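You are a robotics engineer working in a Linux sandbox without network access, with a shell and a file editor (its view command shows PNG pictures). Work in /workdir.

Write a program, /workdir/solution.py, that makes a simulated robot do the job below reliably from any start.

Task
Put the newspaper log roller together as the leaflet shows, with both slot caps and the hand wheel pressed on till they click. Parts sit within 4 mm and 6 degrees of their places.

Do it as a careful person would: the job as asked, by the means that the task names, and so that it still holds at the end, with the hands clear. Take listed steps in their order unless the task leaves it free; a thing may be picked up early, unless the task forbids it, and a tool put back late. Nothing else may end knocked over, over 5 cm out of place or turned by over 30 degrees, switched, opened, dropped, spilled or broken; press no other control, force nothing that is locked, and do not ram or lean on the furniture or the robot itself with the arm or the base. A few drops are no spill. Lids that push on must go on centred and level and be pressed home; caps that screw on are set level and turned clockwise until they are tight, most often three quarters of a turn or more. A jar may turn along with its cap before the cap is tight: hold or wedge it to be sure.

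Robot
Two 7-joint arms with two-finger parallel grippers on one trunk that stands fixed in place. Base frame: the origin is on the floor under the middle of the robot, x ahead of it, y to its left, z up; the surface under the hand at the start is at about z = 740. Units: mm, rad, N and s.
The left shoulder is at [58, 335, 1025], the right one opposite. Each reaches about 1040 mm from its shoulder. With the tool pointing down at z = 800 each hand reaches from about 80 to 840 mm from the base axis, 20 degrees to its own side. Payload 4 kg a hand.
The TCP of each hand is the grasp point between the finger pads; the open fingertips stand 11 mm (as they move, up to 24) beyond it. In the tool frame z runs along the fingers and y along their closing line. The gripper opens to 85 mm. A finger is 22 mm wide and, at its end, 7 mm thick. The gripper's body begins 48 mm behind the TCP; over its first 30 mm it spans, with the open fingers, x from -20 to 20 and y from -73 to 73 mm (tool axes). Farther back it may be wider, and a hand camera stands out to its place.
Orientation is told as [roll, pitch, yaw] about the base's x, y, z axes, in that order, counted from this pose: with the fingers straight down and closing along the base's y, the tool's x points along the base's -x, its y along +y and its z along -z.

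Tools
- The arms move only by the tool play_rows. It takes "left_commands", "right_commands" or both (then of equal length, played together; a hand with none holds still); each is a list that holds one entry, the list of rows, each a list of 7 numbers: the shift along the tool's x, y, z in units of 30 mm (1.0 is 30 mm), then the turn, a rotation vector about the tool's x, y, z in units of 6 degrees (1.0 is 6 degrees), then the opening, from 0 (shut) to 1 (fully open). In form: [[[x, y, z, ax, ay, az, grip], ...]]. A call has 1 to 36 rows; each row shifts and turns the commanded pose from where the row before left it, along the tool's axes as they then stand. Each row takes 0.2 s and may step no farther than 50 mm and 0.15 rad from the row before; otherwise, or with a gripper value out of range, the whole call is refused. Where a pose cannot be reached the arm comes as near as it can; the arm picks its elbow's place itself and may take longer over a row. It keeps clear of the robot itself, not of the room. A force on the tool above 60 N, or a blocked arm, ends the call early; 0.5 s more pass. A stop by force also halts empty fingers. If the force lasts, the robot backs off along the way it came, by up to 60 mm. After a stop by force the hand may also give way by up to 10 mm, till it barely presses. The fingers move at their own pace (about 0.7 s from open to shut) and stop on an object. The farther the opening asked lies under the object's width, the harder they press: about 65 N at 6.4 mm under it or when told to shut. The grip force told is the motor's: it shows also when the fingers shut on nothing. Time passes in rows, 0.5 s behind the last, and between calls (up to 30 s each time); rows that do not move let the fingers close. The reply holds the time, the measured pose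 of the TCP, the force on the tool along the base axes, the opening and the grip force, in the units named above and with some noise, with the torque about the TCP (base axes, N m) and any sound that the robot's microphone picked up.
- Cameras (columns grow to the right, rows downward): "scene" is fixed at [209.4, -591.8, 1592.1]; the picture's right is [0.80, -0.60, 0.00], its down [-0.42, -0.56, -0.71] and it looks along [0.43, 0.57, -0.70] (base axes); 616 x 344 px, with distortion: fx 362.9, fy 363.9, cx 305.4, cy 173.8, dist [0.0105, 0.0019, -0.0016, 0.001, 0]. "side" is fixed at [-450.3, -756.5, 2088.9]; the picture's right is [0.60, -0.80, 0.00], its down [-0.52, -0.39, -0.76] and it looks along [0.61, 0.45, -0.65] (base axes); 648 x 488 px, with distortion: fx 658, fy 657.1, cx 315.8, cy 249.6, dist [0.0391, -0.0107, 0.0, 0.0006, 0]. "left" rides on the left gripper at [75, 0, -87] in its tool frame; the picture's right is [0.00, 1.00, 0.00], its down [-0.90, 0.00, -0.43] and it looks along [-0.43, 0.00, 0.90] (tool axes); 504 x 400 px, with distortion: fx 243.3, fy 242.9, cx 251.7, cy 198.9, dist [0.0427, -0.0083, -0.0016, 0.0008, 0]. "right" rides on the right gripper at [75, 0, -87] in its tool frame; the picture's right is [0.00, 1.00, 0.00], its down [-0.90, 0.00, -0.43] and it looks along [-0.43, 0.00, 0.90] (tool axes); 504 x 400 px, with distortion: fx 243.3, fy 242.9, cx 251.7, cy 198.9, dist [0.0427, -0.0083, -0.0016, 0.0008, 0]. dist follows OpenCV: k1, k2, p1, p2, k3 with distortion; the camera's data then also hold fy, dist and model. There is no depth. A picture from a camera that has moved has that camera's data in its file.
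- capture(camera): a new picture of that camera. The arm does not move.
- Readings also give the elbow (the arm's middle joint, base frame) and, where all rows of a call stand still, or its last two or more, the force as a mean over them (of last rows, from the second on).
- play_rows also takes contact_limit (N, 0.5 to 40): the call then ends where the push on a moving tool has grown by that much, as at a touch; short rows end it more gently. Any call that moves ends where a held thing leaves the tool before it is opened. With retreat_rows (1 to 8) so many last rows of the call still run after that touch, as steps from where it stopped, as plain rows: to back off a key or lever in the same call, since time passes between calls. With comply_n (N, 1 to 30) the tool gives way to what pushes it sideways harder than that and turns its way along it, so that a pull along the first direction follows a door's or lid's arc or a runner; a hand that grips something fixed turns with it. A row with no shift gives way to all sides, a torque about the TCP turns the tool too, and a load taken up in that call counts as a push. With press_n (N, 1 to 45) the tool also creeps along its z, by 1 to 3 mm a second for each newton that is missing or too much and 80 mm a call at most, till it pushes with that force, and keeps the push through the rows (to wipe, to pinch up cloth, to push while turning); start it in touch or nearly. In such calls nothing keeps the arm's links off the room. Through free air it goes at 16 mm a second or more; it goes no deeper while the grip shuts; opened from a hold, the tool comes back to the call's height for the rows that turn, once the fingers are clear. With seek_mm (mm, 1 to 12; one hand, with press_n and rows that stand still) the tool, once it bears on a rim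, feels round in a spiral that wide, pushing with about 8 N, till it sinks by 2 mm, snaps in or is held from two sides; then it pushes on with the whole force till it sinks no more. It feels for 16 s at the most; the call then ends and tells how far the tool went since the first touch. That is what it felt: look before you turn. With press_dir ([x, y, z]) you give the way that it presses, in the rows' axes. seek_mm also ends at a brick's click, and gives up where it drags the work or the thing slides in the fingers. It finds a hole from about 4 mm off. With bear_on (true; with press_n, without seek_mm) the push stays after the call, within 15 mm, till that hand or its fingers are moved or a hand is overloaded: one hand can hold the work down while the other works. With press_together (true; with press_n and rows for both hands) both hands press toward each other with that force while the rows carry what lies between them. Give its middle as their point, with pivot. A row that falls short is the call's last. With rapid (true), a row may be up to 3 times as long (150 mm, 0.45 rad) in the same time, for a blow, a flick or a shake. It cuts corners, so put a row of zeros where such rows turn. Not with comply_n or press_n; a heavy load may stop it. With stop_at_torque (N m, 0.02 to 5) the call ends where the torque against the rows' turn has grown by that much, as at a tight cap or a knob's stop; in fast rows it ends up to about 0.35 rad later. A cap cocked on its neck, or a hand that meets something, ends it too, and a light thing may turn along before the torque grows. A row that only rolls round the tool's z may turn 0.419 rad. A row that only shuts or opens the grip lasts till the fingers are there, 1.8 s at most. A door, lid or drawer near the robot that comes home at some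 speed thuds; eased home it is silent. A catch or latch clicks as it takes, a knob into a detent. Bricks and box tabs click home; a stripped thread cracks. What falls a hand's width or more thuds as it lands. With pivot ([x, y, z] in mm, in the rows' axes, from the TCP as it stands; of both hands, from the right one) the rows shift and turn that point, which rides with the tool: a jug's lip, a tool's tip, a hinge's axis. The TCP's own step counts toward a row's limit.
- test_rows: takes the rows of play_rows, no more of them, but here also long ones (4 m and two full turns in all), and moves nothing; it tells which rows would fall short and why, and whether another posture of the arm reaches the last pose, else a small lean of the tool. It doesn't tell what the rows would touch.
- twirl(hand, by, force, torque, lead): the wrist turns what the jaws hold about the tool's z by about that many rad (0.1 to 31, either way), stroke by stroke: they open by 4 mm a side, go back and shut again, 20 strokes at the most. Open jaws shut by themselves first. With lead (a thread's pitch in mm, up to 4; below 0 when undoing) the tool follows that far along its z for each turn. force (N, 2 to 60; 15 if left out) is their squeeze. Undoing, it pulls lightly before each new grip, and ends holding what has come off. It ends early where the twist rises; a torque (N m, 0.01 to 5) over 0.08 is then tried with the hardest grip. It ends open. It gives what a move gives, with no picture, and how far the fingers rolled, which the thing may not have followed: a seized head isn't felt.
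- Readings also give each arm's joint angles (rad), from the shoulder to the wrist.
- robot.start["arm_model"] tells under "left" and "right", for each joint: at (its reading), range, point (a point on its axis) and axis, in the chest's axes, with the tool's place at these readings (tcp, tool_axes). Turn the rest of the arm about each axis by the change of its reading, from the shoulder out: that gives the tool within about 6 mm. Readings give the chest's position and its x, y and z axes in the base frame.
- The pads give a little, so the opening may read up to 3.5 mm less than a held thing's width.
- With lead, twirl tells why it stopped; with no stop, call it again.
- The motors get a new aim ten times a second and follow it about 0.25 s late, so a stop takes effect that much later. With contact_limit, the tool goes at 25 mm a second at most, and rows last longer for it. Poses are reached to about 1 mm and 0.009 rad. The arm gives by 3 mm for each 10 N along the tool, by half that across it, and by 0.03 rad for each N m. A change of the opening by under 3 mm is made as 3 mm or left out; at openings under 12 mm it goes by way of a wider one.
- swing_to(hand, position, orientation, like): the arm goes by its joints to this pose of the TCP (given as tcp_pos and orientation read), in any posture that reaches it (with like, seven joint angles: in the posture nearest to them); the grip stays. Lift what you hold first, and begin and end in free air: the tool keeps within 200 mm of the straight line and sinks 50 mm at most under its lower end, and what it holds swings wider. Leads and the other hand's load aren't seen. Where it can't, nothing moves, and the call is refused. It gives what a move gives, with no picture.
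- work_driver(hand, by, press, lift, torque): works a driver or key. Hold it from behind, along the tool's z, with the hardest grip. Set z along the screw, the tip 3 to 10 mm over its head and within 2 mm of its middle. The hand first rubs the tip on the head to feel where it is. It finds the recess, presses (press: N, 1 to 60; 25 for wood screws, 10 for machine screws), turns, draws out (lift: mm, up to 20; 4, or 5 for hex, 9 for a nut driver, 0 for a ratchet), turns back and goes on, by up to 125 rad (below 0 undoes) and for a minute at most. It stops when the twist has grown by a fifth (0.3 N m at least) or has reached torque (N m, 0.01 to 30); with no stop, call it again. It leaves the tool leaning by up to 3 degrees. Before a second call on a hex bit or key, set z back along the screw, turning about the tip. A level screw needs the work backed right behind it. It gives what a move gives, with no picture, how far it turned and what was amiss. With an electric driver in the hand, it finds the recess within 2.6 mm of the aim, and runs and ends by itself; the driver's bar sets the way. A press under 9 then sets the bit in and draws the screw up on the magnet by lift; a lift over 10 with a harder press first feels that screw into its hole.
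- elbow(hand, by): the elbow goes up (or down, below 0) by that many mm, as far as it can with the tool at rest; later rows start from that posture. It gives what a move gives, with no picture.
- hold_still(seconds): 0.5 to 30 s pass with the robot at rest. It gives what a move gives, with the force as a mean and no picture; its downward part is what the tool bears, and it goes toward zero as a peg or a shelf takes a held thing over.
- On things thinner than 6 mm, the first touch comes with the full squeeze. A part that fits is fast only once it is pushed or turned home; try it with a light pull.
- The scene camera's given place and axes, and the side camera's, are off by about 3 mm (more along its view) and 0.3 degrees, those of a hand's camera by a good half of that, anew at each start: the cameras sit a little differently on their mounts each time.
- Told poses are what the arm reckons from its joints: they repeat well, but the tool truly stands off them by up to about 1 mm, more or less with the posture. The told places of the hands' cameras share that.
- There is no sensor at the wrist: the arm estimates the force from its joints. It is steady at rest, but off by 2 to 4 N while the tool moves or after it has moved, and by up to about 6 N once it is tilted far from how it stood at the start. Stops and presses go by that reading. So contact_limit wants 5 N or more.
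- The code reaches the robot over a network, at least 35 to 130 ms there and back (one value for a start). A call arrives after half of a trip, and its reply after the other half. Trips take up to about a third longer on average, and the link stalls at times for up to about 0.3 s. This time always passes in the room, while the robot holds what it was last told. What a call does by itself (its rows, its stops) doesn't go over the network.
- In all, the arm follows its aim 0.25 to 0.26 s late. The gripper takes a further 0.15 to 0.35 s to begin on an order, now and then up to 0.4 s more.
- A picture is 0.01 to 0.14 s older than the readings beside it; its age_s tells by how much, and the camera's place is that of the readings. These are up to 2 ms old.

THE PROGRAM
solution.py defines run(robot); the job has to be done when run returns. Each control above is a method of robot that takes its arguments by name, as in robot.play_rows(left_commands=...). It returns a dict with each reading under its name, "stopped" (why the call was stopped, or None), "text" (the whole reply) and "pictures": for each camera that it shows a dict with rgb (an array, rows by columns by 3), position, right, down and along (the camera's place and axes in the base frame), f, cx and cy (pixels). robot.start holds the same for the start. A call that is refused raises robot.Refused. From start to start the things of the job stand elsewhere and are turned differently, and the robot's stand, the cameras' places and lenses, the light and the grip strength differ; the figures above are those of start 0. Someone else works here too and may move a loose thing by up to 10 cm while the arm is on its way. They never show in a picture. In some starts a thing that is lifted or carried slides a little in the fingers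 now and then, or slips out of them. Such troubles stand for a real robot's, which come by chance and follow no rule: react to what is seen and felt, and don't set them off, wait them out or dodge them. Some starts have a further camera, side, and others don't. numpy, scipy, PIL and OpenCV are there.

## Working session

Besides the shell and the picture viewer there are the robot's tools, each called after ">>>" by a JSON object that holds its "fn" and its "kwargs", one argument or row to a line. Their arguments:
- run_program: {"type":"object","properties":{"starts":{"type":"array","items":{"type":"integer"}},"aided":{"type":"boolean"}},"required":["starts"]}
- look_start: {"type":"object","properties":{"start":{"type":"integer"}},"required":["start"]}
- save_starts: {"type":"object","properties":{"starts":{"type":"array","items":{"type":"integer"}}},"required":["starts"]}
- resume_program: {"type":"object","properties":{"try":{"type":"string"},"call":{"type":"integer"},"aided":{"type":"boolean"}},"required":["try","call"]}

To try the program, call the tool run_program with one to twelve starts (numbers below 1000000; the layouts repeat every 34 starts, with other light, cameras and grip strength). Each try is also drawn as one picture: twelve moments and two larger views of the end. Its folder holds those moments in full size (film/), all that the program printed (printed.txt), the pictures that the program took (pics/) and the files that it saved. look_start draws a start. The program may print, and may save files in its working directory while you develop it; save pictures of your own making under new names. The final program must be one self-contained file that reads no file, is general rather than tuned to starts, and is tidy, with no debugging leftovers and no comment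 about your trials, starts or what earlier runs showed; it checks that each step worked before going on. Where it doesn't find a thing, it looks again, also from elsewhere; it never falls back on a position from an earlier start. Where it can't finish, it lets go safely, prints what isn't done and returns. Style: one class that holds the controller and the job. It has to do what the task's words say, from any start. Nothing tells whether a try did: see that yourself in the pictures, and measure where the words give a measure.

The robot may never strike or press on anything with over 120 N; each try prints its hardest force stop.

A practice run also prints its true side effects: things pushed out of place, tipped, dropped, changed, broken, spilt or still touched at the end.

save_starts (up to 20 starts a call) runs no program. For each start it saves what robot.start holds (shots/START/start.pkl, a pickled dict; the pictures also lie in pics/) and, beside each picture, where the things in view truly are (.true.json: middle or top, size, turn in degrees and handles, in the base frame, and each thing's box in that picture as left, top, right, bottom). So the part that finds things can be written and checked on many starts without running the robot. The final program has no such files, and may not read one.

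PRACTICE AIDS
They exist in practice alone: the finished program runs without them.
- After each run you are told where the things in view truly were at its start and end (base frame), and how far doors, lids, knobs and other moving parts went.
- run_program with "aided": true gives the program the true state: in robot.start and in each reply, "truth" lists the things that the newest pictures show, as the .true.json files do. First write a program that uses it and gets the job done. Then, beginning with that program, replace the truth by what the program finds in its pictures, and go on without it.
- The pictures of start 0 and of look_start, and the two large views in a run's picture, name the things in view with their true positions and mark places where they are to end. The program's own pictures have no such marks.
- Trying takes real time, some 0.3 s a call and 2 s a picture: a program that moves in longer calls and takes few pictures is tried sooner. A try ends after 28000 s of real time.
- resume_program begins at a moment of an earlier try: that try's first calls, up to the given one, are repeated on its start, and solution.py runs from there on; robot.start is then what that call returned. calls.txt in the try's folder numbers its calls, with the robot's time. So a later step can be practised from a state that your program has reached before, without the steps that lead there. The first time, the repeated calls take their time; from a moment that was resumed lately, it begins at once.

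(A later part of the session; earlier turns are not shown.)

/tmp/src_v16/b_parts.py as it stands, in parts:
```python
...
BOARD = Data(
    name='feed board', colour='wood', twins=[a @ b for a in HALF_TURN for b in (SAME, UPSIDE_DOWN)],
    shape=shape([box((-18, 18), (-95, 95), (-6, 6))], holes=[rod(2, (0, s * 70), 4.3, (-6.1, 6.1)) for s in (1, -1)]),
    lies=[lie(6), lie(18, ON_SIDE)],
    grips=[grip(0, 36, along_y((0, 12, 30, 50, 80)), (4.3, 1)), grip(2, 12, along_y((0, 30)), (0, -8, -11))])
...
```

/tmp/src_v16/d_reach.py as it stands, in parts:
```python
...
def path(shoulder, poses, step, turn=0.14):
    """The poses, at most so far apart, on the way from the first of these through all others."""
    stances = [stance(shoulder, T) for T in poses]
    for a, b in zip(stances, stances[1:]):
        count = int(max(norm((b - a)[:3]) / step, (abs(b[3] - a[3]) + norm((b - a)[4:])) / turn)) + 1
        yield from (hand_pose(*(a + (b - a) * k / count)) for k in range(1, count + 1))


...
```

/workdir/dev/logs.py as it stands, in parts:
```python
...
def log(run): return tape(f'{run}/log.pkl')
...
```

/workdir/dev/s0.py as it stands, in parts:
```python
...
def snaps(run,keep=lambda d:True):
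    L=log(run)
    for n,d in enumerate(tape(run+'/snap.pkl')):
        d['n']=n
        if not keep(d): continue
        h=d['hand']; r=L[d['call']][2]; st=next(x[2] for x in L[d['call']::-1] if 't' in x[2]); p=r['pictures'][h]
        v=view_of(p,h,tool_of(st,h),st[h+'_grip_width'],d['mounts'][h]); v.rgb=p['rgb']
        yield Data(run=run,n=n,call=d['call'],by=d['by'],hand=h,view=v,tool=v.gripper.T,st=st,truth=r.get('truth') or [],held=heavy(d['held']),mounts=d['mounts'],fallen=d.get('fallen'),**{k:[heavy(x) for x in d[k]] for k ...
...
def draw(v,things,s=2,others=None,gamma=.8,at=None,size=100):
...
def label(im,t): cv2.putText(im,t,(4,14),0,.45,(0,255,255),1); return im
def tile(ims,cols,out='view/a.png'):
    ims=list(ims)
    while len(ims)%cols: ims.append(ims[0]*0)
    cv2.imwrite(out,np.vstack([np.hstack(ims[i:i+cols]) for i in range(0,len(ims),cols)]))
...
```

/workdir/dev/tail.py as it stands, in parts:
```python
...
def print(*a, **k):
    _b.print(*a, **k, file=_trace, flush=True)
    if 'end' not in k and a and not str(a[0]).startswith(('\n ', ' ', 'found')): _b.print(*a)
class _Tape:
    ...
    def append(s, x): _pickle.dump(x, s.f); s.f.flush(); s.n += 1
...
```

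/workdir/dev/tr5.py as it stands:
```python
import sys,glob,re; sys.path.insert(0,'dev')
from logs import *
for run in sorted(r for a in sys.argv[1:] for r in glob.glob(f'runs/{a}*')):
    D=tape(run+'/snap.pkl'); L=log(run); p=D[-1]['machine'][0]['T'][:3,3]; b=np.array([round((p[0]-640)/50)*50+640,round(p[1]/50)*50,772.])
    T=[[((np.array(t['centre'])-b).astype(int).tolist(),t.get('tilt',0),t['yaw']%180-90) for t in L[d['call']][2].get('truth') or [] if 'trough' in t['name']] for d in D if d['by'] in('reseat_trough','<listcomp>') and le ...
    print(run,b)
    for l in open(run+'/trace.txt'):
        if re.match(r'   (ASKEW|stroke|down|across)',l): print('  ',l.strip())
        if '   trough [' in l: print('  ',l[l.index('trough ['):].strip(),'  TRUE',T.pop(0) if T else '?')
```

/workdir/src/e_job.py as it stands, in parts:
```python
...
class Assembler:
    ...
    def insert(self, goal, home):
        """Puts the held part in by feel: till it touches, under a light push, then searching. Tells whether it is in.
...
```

```bash
cd /workdir && export OMP_NUM_THREADS=1 OPENBLAS_NUM_THREADS=1; python3 dev/ev.py 050; python3 dev/tr5.py 050 | cut -c1-130; echo; awk '/feed board/{f=1} f' runs/050_start222/trace.txt | grep -v "^found" | cut -c1-220 | head -70
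```

```text
050_start215 t=568 worst=1.4 roller [-1, 0, -1] t90 | seeks 0 pushes 1 troubles 1 
050_start216 t=838 worst=1.0 | seeks 0 pushes 0 troubles 3 
050_start217 t=666 worst=0.0 rough ? cheek ? cheek ? indle ? oller ? t cap ? t cap ? board ? wheel ? | seeks 0 pushes 1 troubles 1 
050_start218 t=542 worst=1.0 | seeks 2 pushes 2 troubles 0 
050_start219 t=760 worst=0.0 rough ? cheek ? cheek ? indle ? oller ? t cap ? t cap ? board ? wheel ? | seeks 0 pushes 0 troubles 2 
050_start220 t=749 worst=1.4 roller [0, -1, -1] t90 board [0, 1, 0] t180 | seeks 0 pushes 1 troubles 2 
050_start221 t=715 worst=1.4 roller [0, 1, -1] t90 wheel [1, 1, 0] t90 | seeks 1 pushes 2 troubles 1 
050_start222 t=786 worst=1.0 | seeks 0 pushes 1 troubles 6 
050_start223 t=761 worst=1.7 roller [-1, -1, -1] t90 | seeks 1 pushes 2 troubles 2 
050_start224 t=755 worst=1.0 | seeks 0 pushes 1 troubles 3 
runs/050_start215 [640.  50. 772.]
   trough [ 0.5 -0.4 -0.2] [ 0.   0.  -0.1] 1.31   TRUE [([0, -1, 0], 0, 0.0)]
runs/050_start216 [640.   0. 772.]
   ASKEW [ 6.9 -1.8  0. ] [ 0.  0. -4.]
   trough [ 6.9 -0.4  3.4] [ 0.2 -6.  -3. ] 1.14   TRUE [([7, 0, 4], 6, -3.0)]
   stroke left [689.  21. 813.] [-0.06 -0.05 -1.  ] [-10.4   0.    0. ]
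   down [-0.   0.2 -0.2] [-0.7, -1.0, 1.0] False
   across [-10.6  -0.5  -0.2] [-0.2, -0.8, 0.3] False
   trough [-0.2 -0.1  0. ] [ 0.  -0.1  0.3] 1.33   TRUE [([0, 0, 0], 0, 0.0)]
   trough [-0.2 -0.  -0. ] [-0.  -0.   0.1] 1.33   TRUE [([0, 0, 0], 0, 0.0)]
runs/050_start217 [690. -50. 772.]
   trough [ 0.2 -0.  -0.1] [ 0.   0.  -0.3] 1.33   TRUE [([0, 0, 0], 0, 0.0)]
   trough [ 0.6 -0.5  0. ] [ 0.  -0.   0.1] 1.26   TRUE []
runs/050_start218 [640.   0. 772.]
   ASKEW [3.8 0.1 0. ] [ 0.   0.  -2.3]
   trough [3.5 0.4 3. ] [-0.1 -6.   2.4] 1.17   TRUE [([3, 1, 3], 6, 3.0)]
   stroke right [686. -29. 812.] [-0.06  0.   -1.  ] [-6.9 -0.  -0. ]
   down [-0.8  0.3 -0.6] [0.9, 0.5, 2.4] False
   across [-7.4  0.4 -0.4] [2.8, 0.6, 0.0] False
   trough [-0.5 -0.3  0. ] [-0.  -0.1 -0.1] 1.3   TRUE [([-1, 0, 0], 0, 0.0)]
runs/050_start219 [690.  50. 772.]
   ASKEW [ 3.6 -0.4  0. ] [ 0.   0.  -1.7]
   trough [2.4 0.5 2.7] [-0.  -5.9  0.2] 1.34   TRUE [([2, 0, 3], 6, 0.0)]
   stroke left [732.  51. 812.] [ 0.   -0.15 -0.99] [-5.8 -0.  -0. ]
   down [ 0.2  0.1 -0.6] [-0.7, 0.0, 0.9] False
   across [-5.8  0.2  0.1] [0.8, 0.2, -0.7] False
   trough [-0.3  0.2 -0. ] [ 0.  -0.1 -0.2] 1.4   TRUE [([0, 0, 0], 0, 0.0)]
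   trough [-0.2  0.2  0. ] [ 0.  -0.1 -0.1] 1.34   TRUE [([0, 0, 0], 0, 0.0)]
runs/050_start220 [640.   0. 772.]
   ASKEW [-6.3 -1.3  0. ] [0.  0.  0.7]
   trough [-6.  -0.7  3.2] [0.  6.  0.3] 1.24   TRUE [([-6, 0, 3], 7, 0.0)]
   stroke left [593.   2. 814.] [ 0.3   0.   -0.96] [ 9.4 -0.   0. ]
   down [ 0.6  0.7 -0.4] [0.2, -1.2, 2.2] False
   across [10.3  0.6 -1.2] [-1.2, -1.3, 0.8] False
   trough [ 0.1 -0.4 -0.1] [ 0.  0. -0.] 1.3   TRUE [([0, 0, 0], 0, 0.0)]
   trough [ 0.4 -0.3  0.1] [ 0.  -0.   0.2] 1.28   TRUE [([0, 0, 0], 0, 0.0)]
   trough [ 0.5 -0.1 -0. ] [-0.   0.   0.2] 1.33   TRUE [([0, 0, 0], 0, 0.0)]
runs/050_start221 [640.   0. 772.]
   trough [ 0.6 -0.4  0.1] [ 0.  -0.   0.2] 1.31   TRUE [([1, 0, 0], 0, 0.0)]
   trough [ 0.7 -0.2  0.1] [ 0. -0. -0.] 1.3   TRUE [([1, 0, 0], 0, 0.0)]
runs/050_start222 [ 640. -100.  772.]
   trough [-0.1  0.4  0. ] [ 0.   0.  -0.1] 1.35   TRUE [([0, 0, 0], 0, 0.0)]
   trough [ 0.   0.2 -0. ] [-0.  -0.1 -0. ] 1.22   TRUE [([0, 0, 0], 0, 0.0)]
   trough [-0.2  0.3 -0. ] [ 0.  -0.  -0.1] 1.35   TRUE [([0, 0, 0], 0, 0.0)]
runs/050_start223 [690.   0. 772.]
   trough [ 0.5  0.3 -0.1] [-0.  0. -0.] 1.39   TRUE [([0, 0, 0], 0, 0.0)]
runs/050_start224 [640.  50. 772.]
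   trough [0.2 0.4 0.1] [-0.  -0.1  0. ] 1.3   TRUE [([0, 0, 0], 0, 0.0)]
   trough [ 0.3  0.5 -0.2] [-0. -0.  0.] 1.32   TRUE [([0, 0, 0], 0, 0.0)]
   trough [0.3 0.2 0.1] [-0.  -0.   0.1] 1.35   TRUE [([0, 0, 0], 0, 0.0)]

  343 feed board right 4.8 36 62 [  0. -12. -22.] [0. 0. 1.] skew 0 
   seen 0.95 0.95 [0.9 0.2]   seen 0.97 0.99 [0.1 0. ]
   load [-0.5 -0.7 -0.3] [0.2 0.  0. ] 1.0 drift [-0.1  0.6  0.6]
   load [-0.7 -0.5 -0.2] [0.2 0.  0. ] 1.0 drift [0.2 0.3 0.5] DROPPED feed board hover
the feed board has left the fingers; looking again
 TROUBLE 380.7 None None 44.8 201
   trough [ 0.   0.2 -0. ] [-0.  -0.1 -0. ] 1.22

  483 feed board left 2.4 36 54 [  0. -12.  22.] [ 0. -0. -1.] skew 4 
   seen 0.91 0.77 [0.3 0.3]   seen 0.91 0.93 [0.2 0.2]the left hand did not arrive (None); looking again
 TROUBLE 508.1 None None 36.4 251
the left hand did not arrive (stopped in row 4 (left hand): the arm was blocked; the commanded pose is now the measured one); looking again
 TROUBLE 509.7 stopped in row 4 (left hand): the arm was blocked; the commanded pose is now the measured one None 36.4 252
the left hand did not arrive (stopped in row 5 (left hand): the arm was blocked; the commanded pose is now the measured one); looking again
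 TROUBLE 511.6 stopped in row 5 (left hand): the arm was blocked; the commanded pose is now the measured one None 36.0 253
the left hand did not arrive (stopped in row 6 (left hand): the arm was blocked; the commanded pose is now the measured one); looking again
 TROUBLE 513.4 stopped in row 6 (left hand): the arm was blocked; the commanded pose is now the measured one None 36.4 254
the feed board has left the fingers; looking again
 TROUBLE 515.5 stopped in row 6 (left hand): the held thing left the tool; the commanded pose is now the measured one None 0.0 255
   trough [-0.2  0.3 -0. ] [ 0.  -0.  -0.1] 1.35

  628 feed board right 2.6 36 62 [  0. -12. -22.] [0. 0. 1.] skew 0 
   seen 0.94 1.0 [0.3 0.5]   seen 0.94 0.95 [0.3 0.3]
   load [ 0.5 -0.5  0.3] [ 0.2 -0.1  0.2] 1.0 drift [0.  0.5 0.4]
   load [ 0.6 -0.5  0.4] [ 0.2 -0.2  0.1] 1.0 drift [0.1 0.6 0.4]
   inserted False [-0.2 -0.   8.6] [0.0, 1.2, -0.9] None
   eased [-0.1 -0.   9.1] [0.0, 1.1, -0.7]
   sits [1.6 1. ] [-0.4 -0.1  1.6] 0.99 0.96

  670 hand wheel right 3.0 52 78 [ 0. -8. -9.] [0. 0. 1.] skew 0 
   seen 0.88 0.88 [1.5 0.3]   seen 0.79 0.66 [0.3 1.1]
   load [ 0.3 -0.1 -0.4] [0. 0. 0.] 0.77 drift [1.1 0.5 0.5]
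   load [ 0.5 -0.  -0.8] [0. 0. 0.] 0.85 drift [ 1.3 -0.1  0.8]
   inserted True [-0.2  1.5 -0.4] [-1.9, -3.7, 0.8] None
   pressed 2.2 [-2.7, -7.1, 1.3] None 
   pressed 2.7 [-2.4, -10.2, 0.7] None 
   pressed 3.0 [-2.6, -15.1, 1.2] None 
   pressed 3.3 [-3.4, -19.0, 1.6] None 
   pressed 3.5 [-4.1, -22.7, 2.3] None 
   pressed 3.8 [-4.8, -26.5, 2.7] None 
   pressed 4.5 [-6.0, -30.0, 4.6] None 
   pressed 5.0 [-5.1, -33.3, 3.8] snap 
   beyond 4.1 [-1.2, -3.1, -0.2]
   beyond 2.4 [-1.6, 1.3, -0.1]
   beyond -0.8 [-1.6, 1.9, -0.5]
   eased [-0.1 -0.8 -0.2] [-1.6, 1.9, -0.5]
   beyond 0.1 [0.2, -0.8, 0.8]
   beyond -0.0 [0.5, -1.4, 0.7]
The log roller is put together.
cpu 88.8 calls 389 pictures 100 MB 277
```

```bash
cd /workdir && export OMP_NUM_THREADS=1 OPENBLAS_NUM_THREADS=1; python3 - <<'E'
import sys; sys.path.insert(0,'dev')
from logs import *
for r in ('217','219'):
    L=log(f'runs/050_start{r}'); print(r,''.join('x' if x[2].get('truth') else '.' for x in L))
    i=max(i for i,x in enumerate(L) if x[2].get('truth')); print(i,L[i][2].get('t'),L[i+1][0],L[i+1][2].get('t'),L[i+1][2].get('truth'),[t for t in L[i][2]['truth'] if 'board' in t['name']])
L=log('runs/050_start222')
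for i in range(246,258):
    n,k,r=L[i]
    if 't' in r: print(i,n,len(next(iter(k.values()))[0]) if n=='play_rows' else '',r['t'],r['left_tcp_pos'],r['left_wrist_force'],r['left_torque'],r['left_grip_width'],(r['stopped'] or '')[:60],r.get('heard'),[(t['centre'],t.get('tilt'),t['yaw']) for t in r.get('truth') or [] if 'board' in t['name']])
from s0 import *
ims=[]
for r in ('217','219'):
    S=list(snaps(f'runs/050_start{r}'))
    for s in S[-4:]: ims.append(label(draw(s.view,s.machine[1:],s=1),r))
S=[s for s in snaps('runs/050_start222',lambda d:225<d['call']<251)]
for s in S[-4:]: ims.append(label(draw(s.view,[t for t in s.loose if t.kind is BOARD],s=1),f'222 {s.call}'))
tile(ims,4)
E
```

```text
217 xxxxxxxxxxxxxxxxxxxxxxxxxxxxxxxxxxxxxxxxxxxxxxxxxxxxxxxxxxxxxxxxxxxxxxxxxxxxxxxxxxxxxxxxxxxxxxxxxxxxxxxxxxxxxxxxxxxxxxxxxxxxxxxxxxxxxxxxxxxxxxxxxxxxxxxxxxxxxxxxxxxxxxxxxxxxxxxxxxxxxxxxxxxxxxxxxxxxxxxxxxxxxxxxxxxxxxxxxxxxxxxxxxxxxxxxxxxxxxxxxxxxxxxxxxxxxxxxx.............xxxxxxxxx......................................................................
278 547.4 play_rows 548.9 [] [{'name': 'feed board', 'centre': [630.0, -50.0, 817.0], 'size': [190.0, 36.0, 12.0], 'yaw': -90.0, 'tilt': 179, 'foot_top_z': [809.0, 826.0]}]
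219 xxxxxxxxxxxxxxxxxxxxxxxxxxxxxxxxxxxxxxxxxxxxxxxxxxxxxxxxxxxxxxxxxxxxxxxxxxxxxxxxxxxxxxxxxxxxxxxxxxxxxxxxxxxxxxxxxxxxxxxxxxxxxxxxxxxxxxxxxxxxxxxxxxxxxxxxxxxxxxxxxxxxxxxxxxxxxxxxxxxxxxxxxxxxxxxxxxxxxxxxxxxxxxxxxxxxxxxxxxxxxxxxxxxxxxxxxxxxxxxxxxxxxxxxxxxxxxxxxxxxxxxxxxxxxxxxxxxxxxxxxxxxxxxxxxxxxxxxxxxxxxxxxxxxxxxxxxxxxxxxxxxx......................................................................
323 636.0 play_rows 637.4 [] [{'name': 'feed board', 'centre': [630.0, 50.0, 819.0], 'size': [190.0, 36.0, 12.0], 'yaw': -90.0, 'tilt': 180, 'foot_top_z': [813.0, 825.0]}]
246 play_rows 8 503.9 [581.1, -109.9, 841.2] [0.2, -0.7, 1.8] [0.02, 0.06, 0.16] 54.0  None [([582.0, -99.0, 818.0], 7, 91.0)]
248 play_rows 1 505.2 [581.8, -109.8, 841.1] [0.4, -0.9, 0.5] [0.03, -0.15, 0.14] 54.0  None [([582.0, -99.0, 818.0], 7, 91.0)]
249 play_rows 2 506.8 [581.7, -109.6, 840.9] [0.3, -1.0, 1.0] [0.1, -0.18, 0.14] 36.4  None [([582.0, -99.0, 819.0], 7, 92.0)]
250 play_rows 3 508.1 [580.4, -109.5, 841.8] [7.4, -7.6, -15.6] [-0.43, -0.4, -0.67] 36.4  None [([580.0, -99.0, 819.0], 7, 90.0)]
251 play_rows 12 509.7 [578.3, -110.3, 844.2] [1.5, -1.5, -2.2] [-0.02, -0.27, 0.01] 36.4 stopped in row 4 (left hand): the arm was blocked; the comma None [([578.0, -99.0, 821.0], 7, 88.0)]
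252 play_rows 12 511.6 [576.4, -110.9, 847.8] [1.2, -1.7, -1.1] [-0.12, -0.39, -0.02] 36.0 stopped in row 5 (left hand): the arm was blocked; the comma None [([576.0, -99.0, 822.0], 6, 87.0)]
253 play_rows 13 513.4 [574.2, -109.7, 851.6] [3.8, -0.5, -4.5] [0.01, -0.39, -0.24] 36.4 stopped in row 6 (left hand): the arm was blocked; the comma None [([574.0, -99.0, 824.0], 7, 85.0)]
254 play_rows 13 515.5 [554.2, -114.6, 980.1] [-0.7, -1.3, 7.7] [0.19, -0.2, 0.11] 0.0 stopped in row 6 (left hand): the held thing left the tool;  None [([512.0, -14.0, 804.0], 6, -14.0)]
255 play_rows 2 517.6 [552.9, -112.7, 961.2] [0.9, -1.1, 1.1] [0.02, -0.07, 0.02] 6.0  None [([512.0, -14.0, 804.0], 6, -14.0)]
256 play_rows 3 518.9 [553.3, -113.5, 986.1] [0.1, -0.7, -0.7] [-0.06, -0.18, 0.15] 6.0  None [([512.0, -14.0, 804.0], 6, -14.0)]
257 play_rows 2 520.0 [553.0, -113.5, 1032.1] [-0.4, -0.1, 0.0] [-0.1, -0.05, 0.05] 6.0  None [([512.0, -14.0, 804.0], 6, -14.0)]
```

View /workdir/view/a.png

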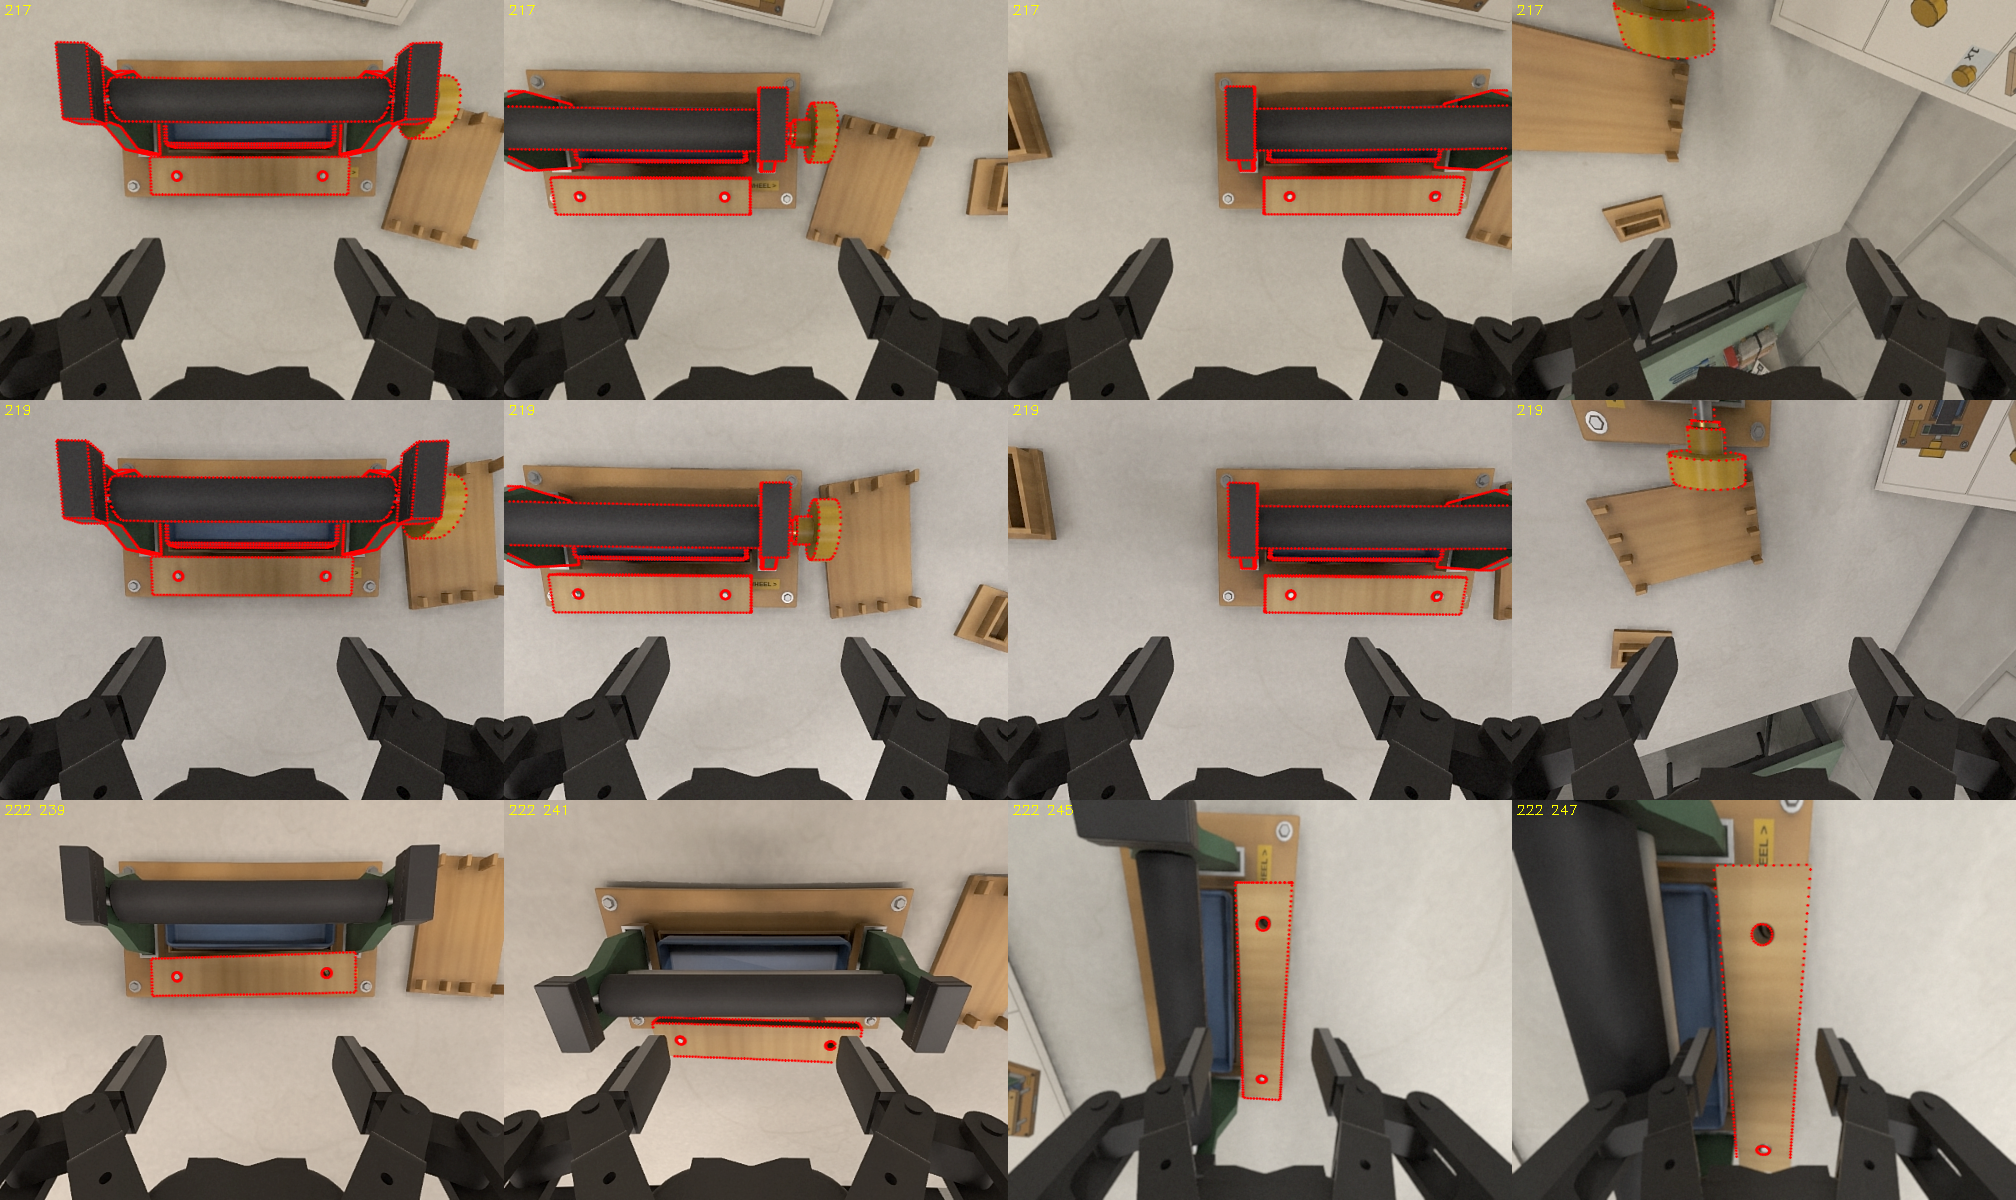

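```bash
cd /workdir && export OMP_NUM_THREADS=1 OPENBLAS_NUM_THREADS=1; python3 - <<'E'
import sys; sys.path.insert(0,'dev')
from s0 import *
ims=[]
for r in ('217','219','220'):
    S=[s for s in snaps(f'runs/050_start{r}',lambda d:d['by']=='measure_load' and d['held']['kind']=='feed board')]
    for s in (S[0],S[-1]):
        t=[t.get('tilt',0) for t in s.truth if 'board' in t['name']]
        ims.append(label(cv2.resize(draw(s.view,[],s=2)[:660,170:830],(500,500),interpolation=cv2.INTER_AREA),f'{r} tilt {t}'))
tile(ims,3)
E
```

```text
(no output)
```

View /workdir/view/a.png

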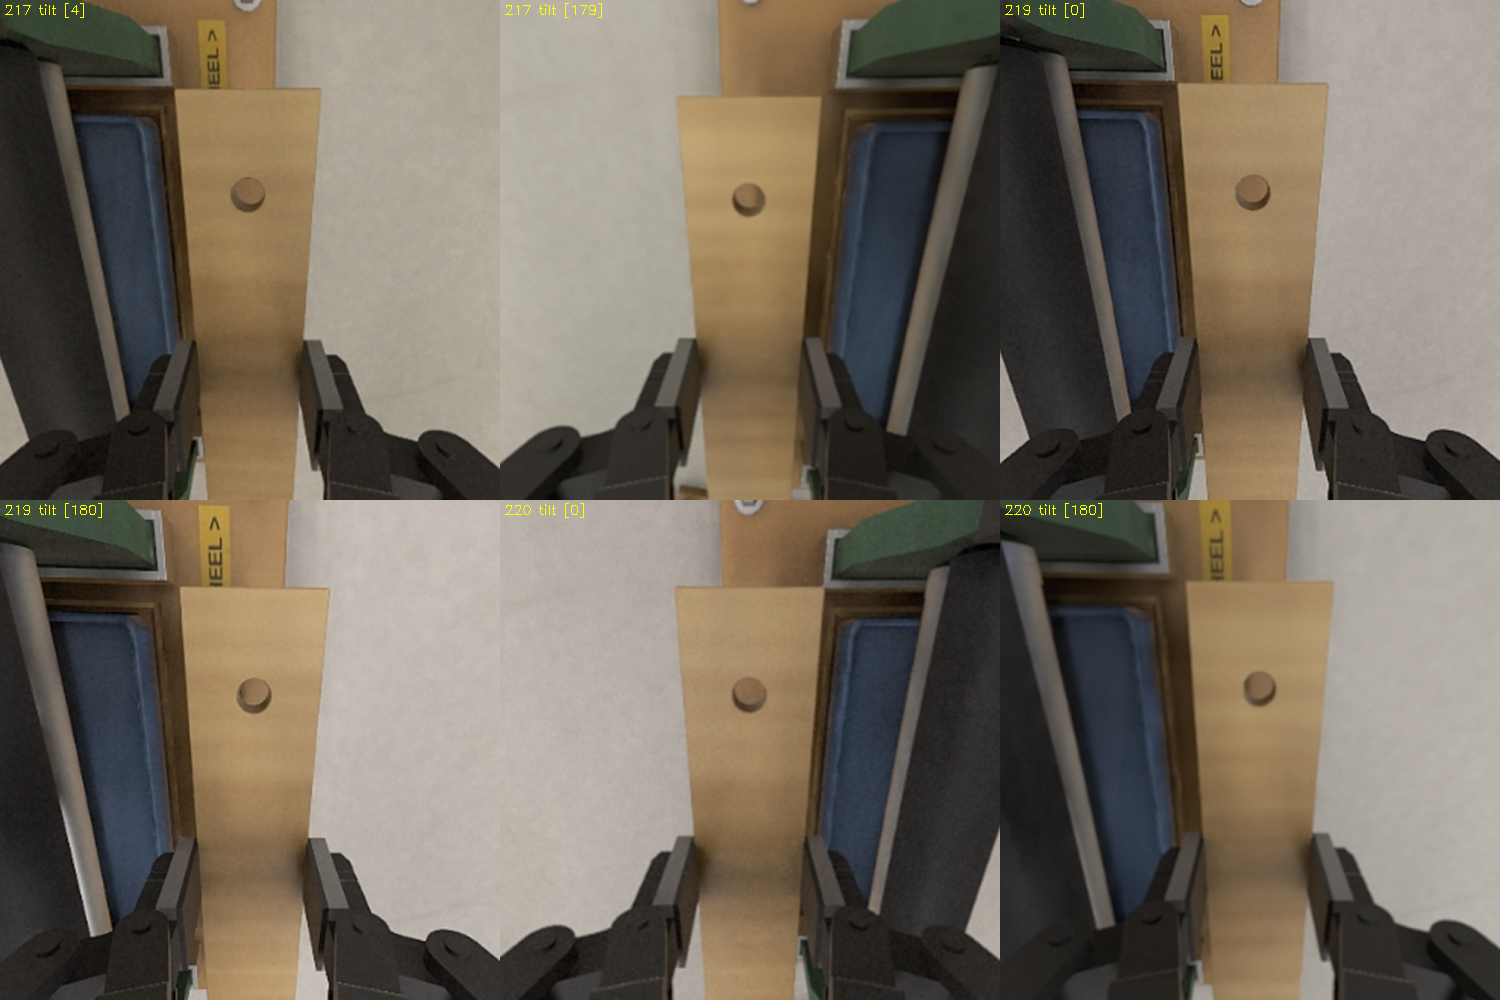

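```bash
cd /workdir; wc -l src/*.py
```

```text
  149 src/a_geo.py
  198 src/b_parts.py
  626 src/c_vision.py
  250 src/d_reach.py
  598 src/e_job.py
 1821 total
```

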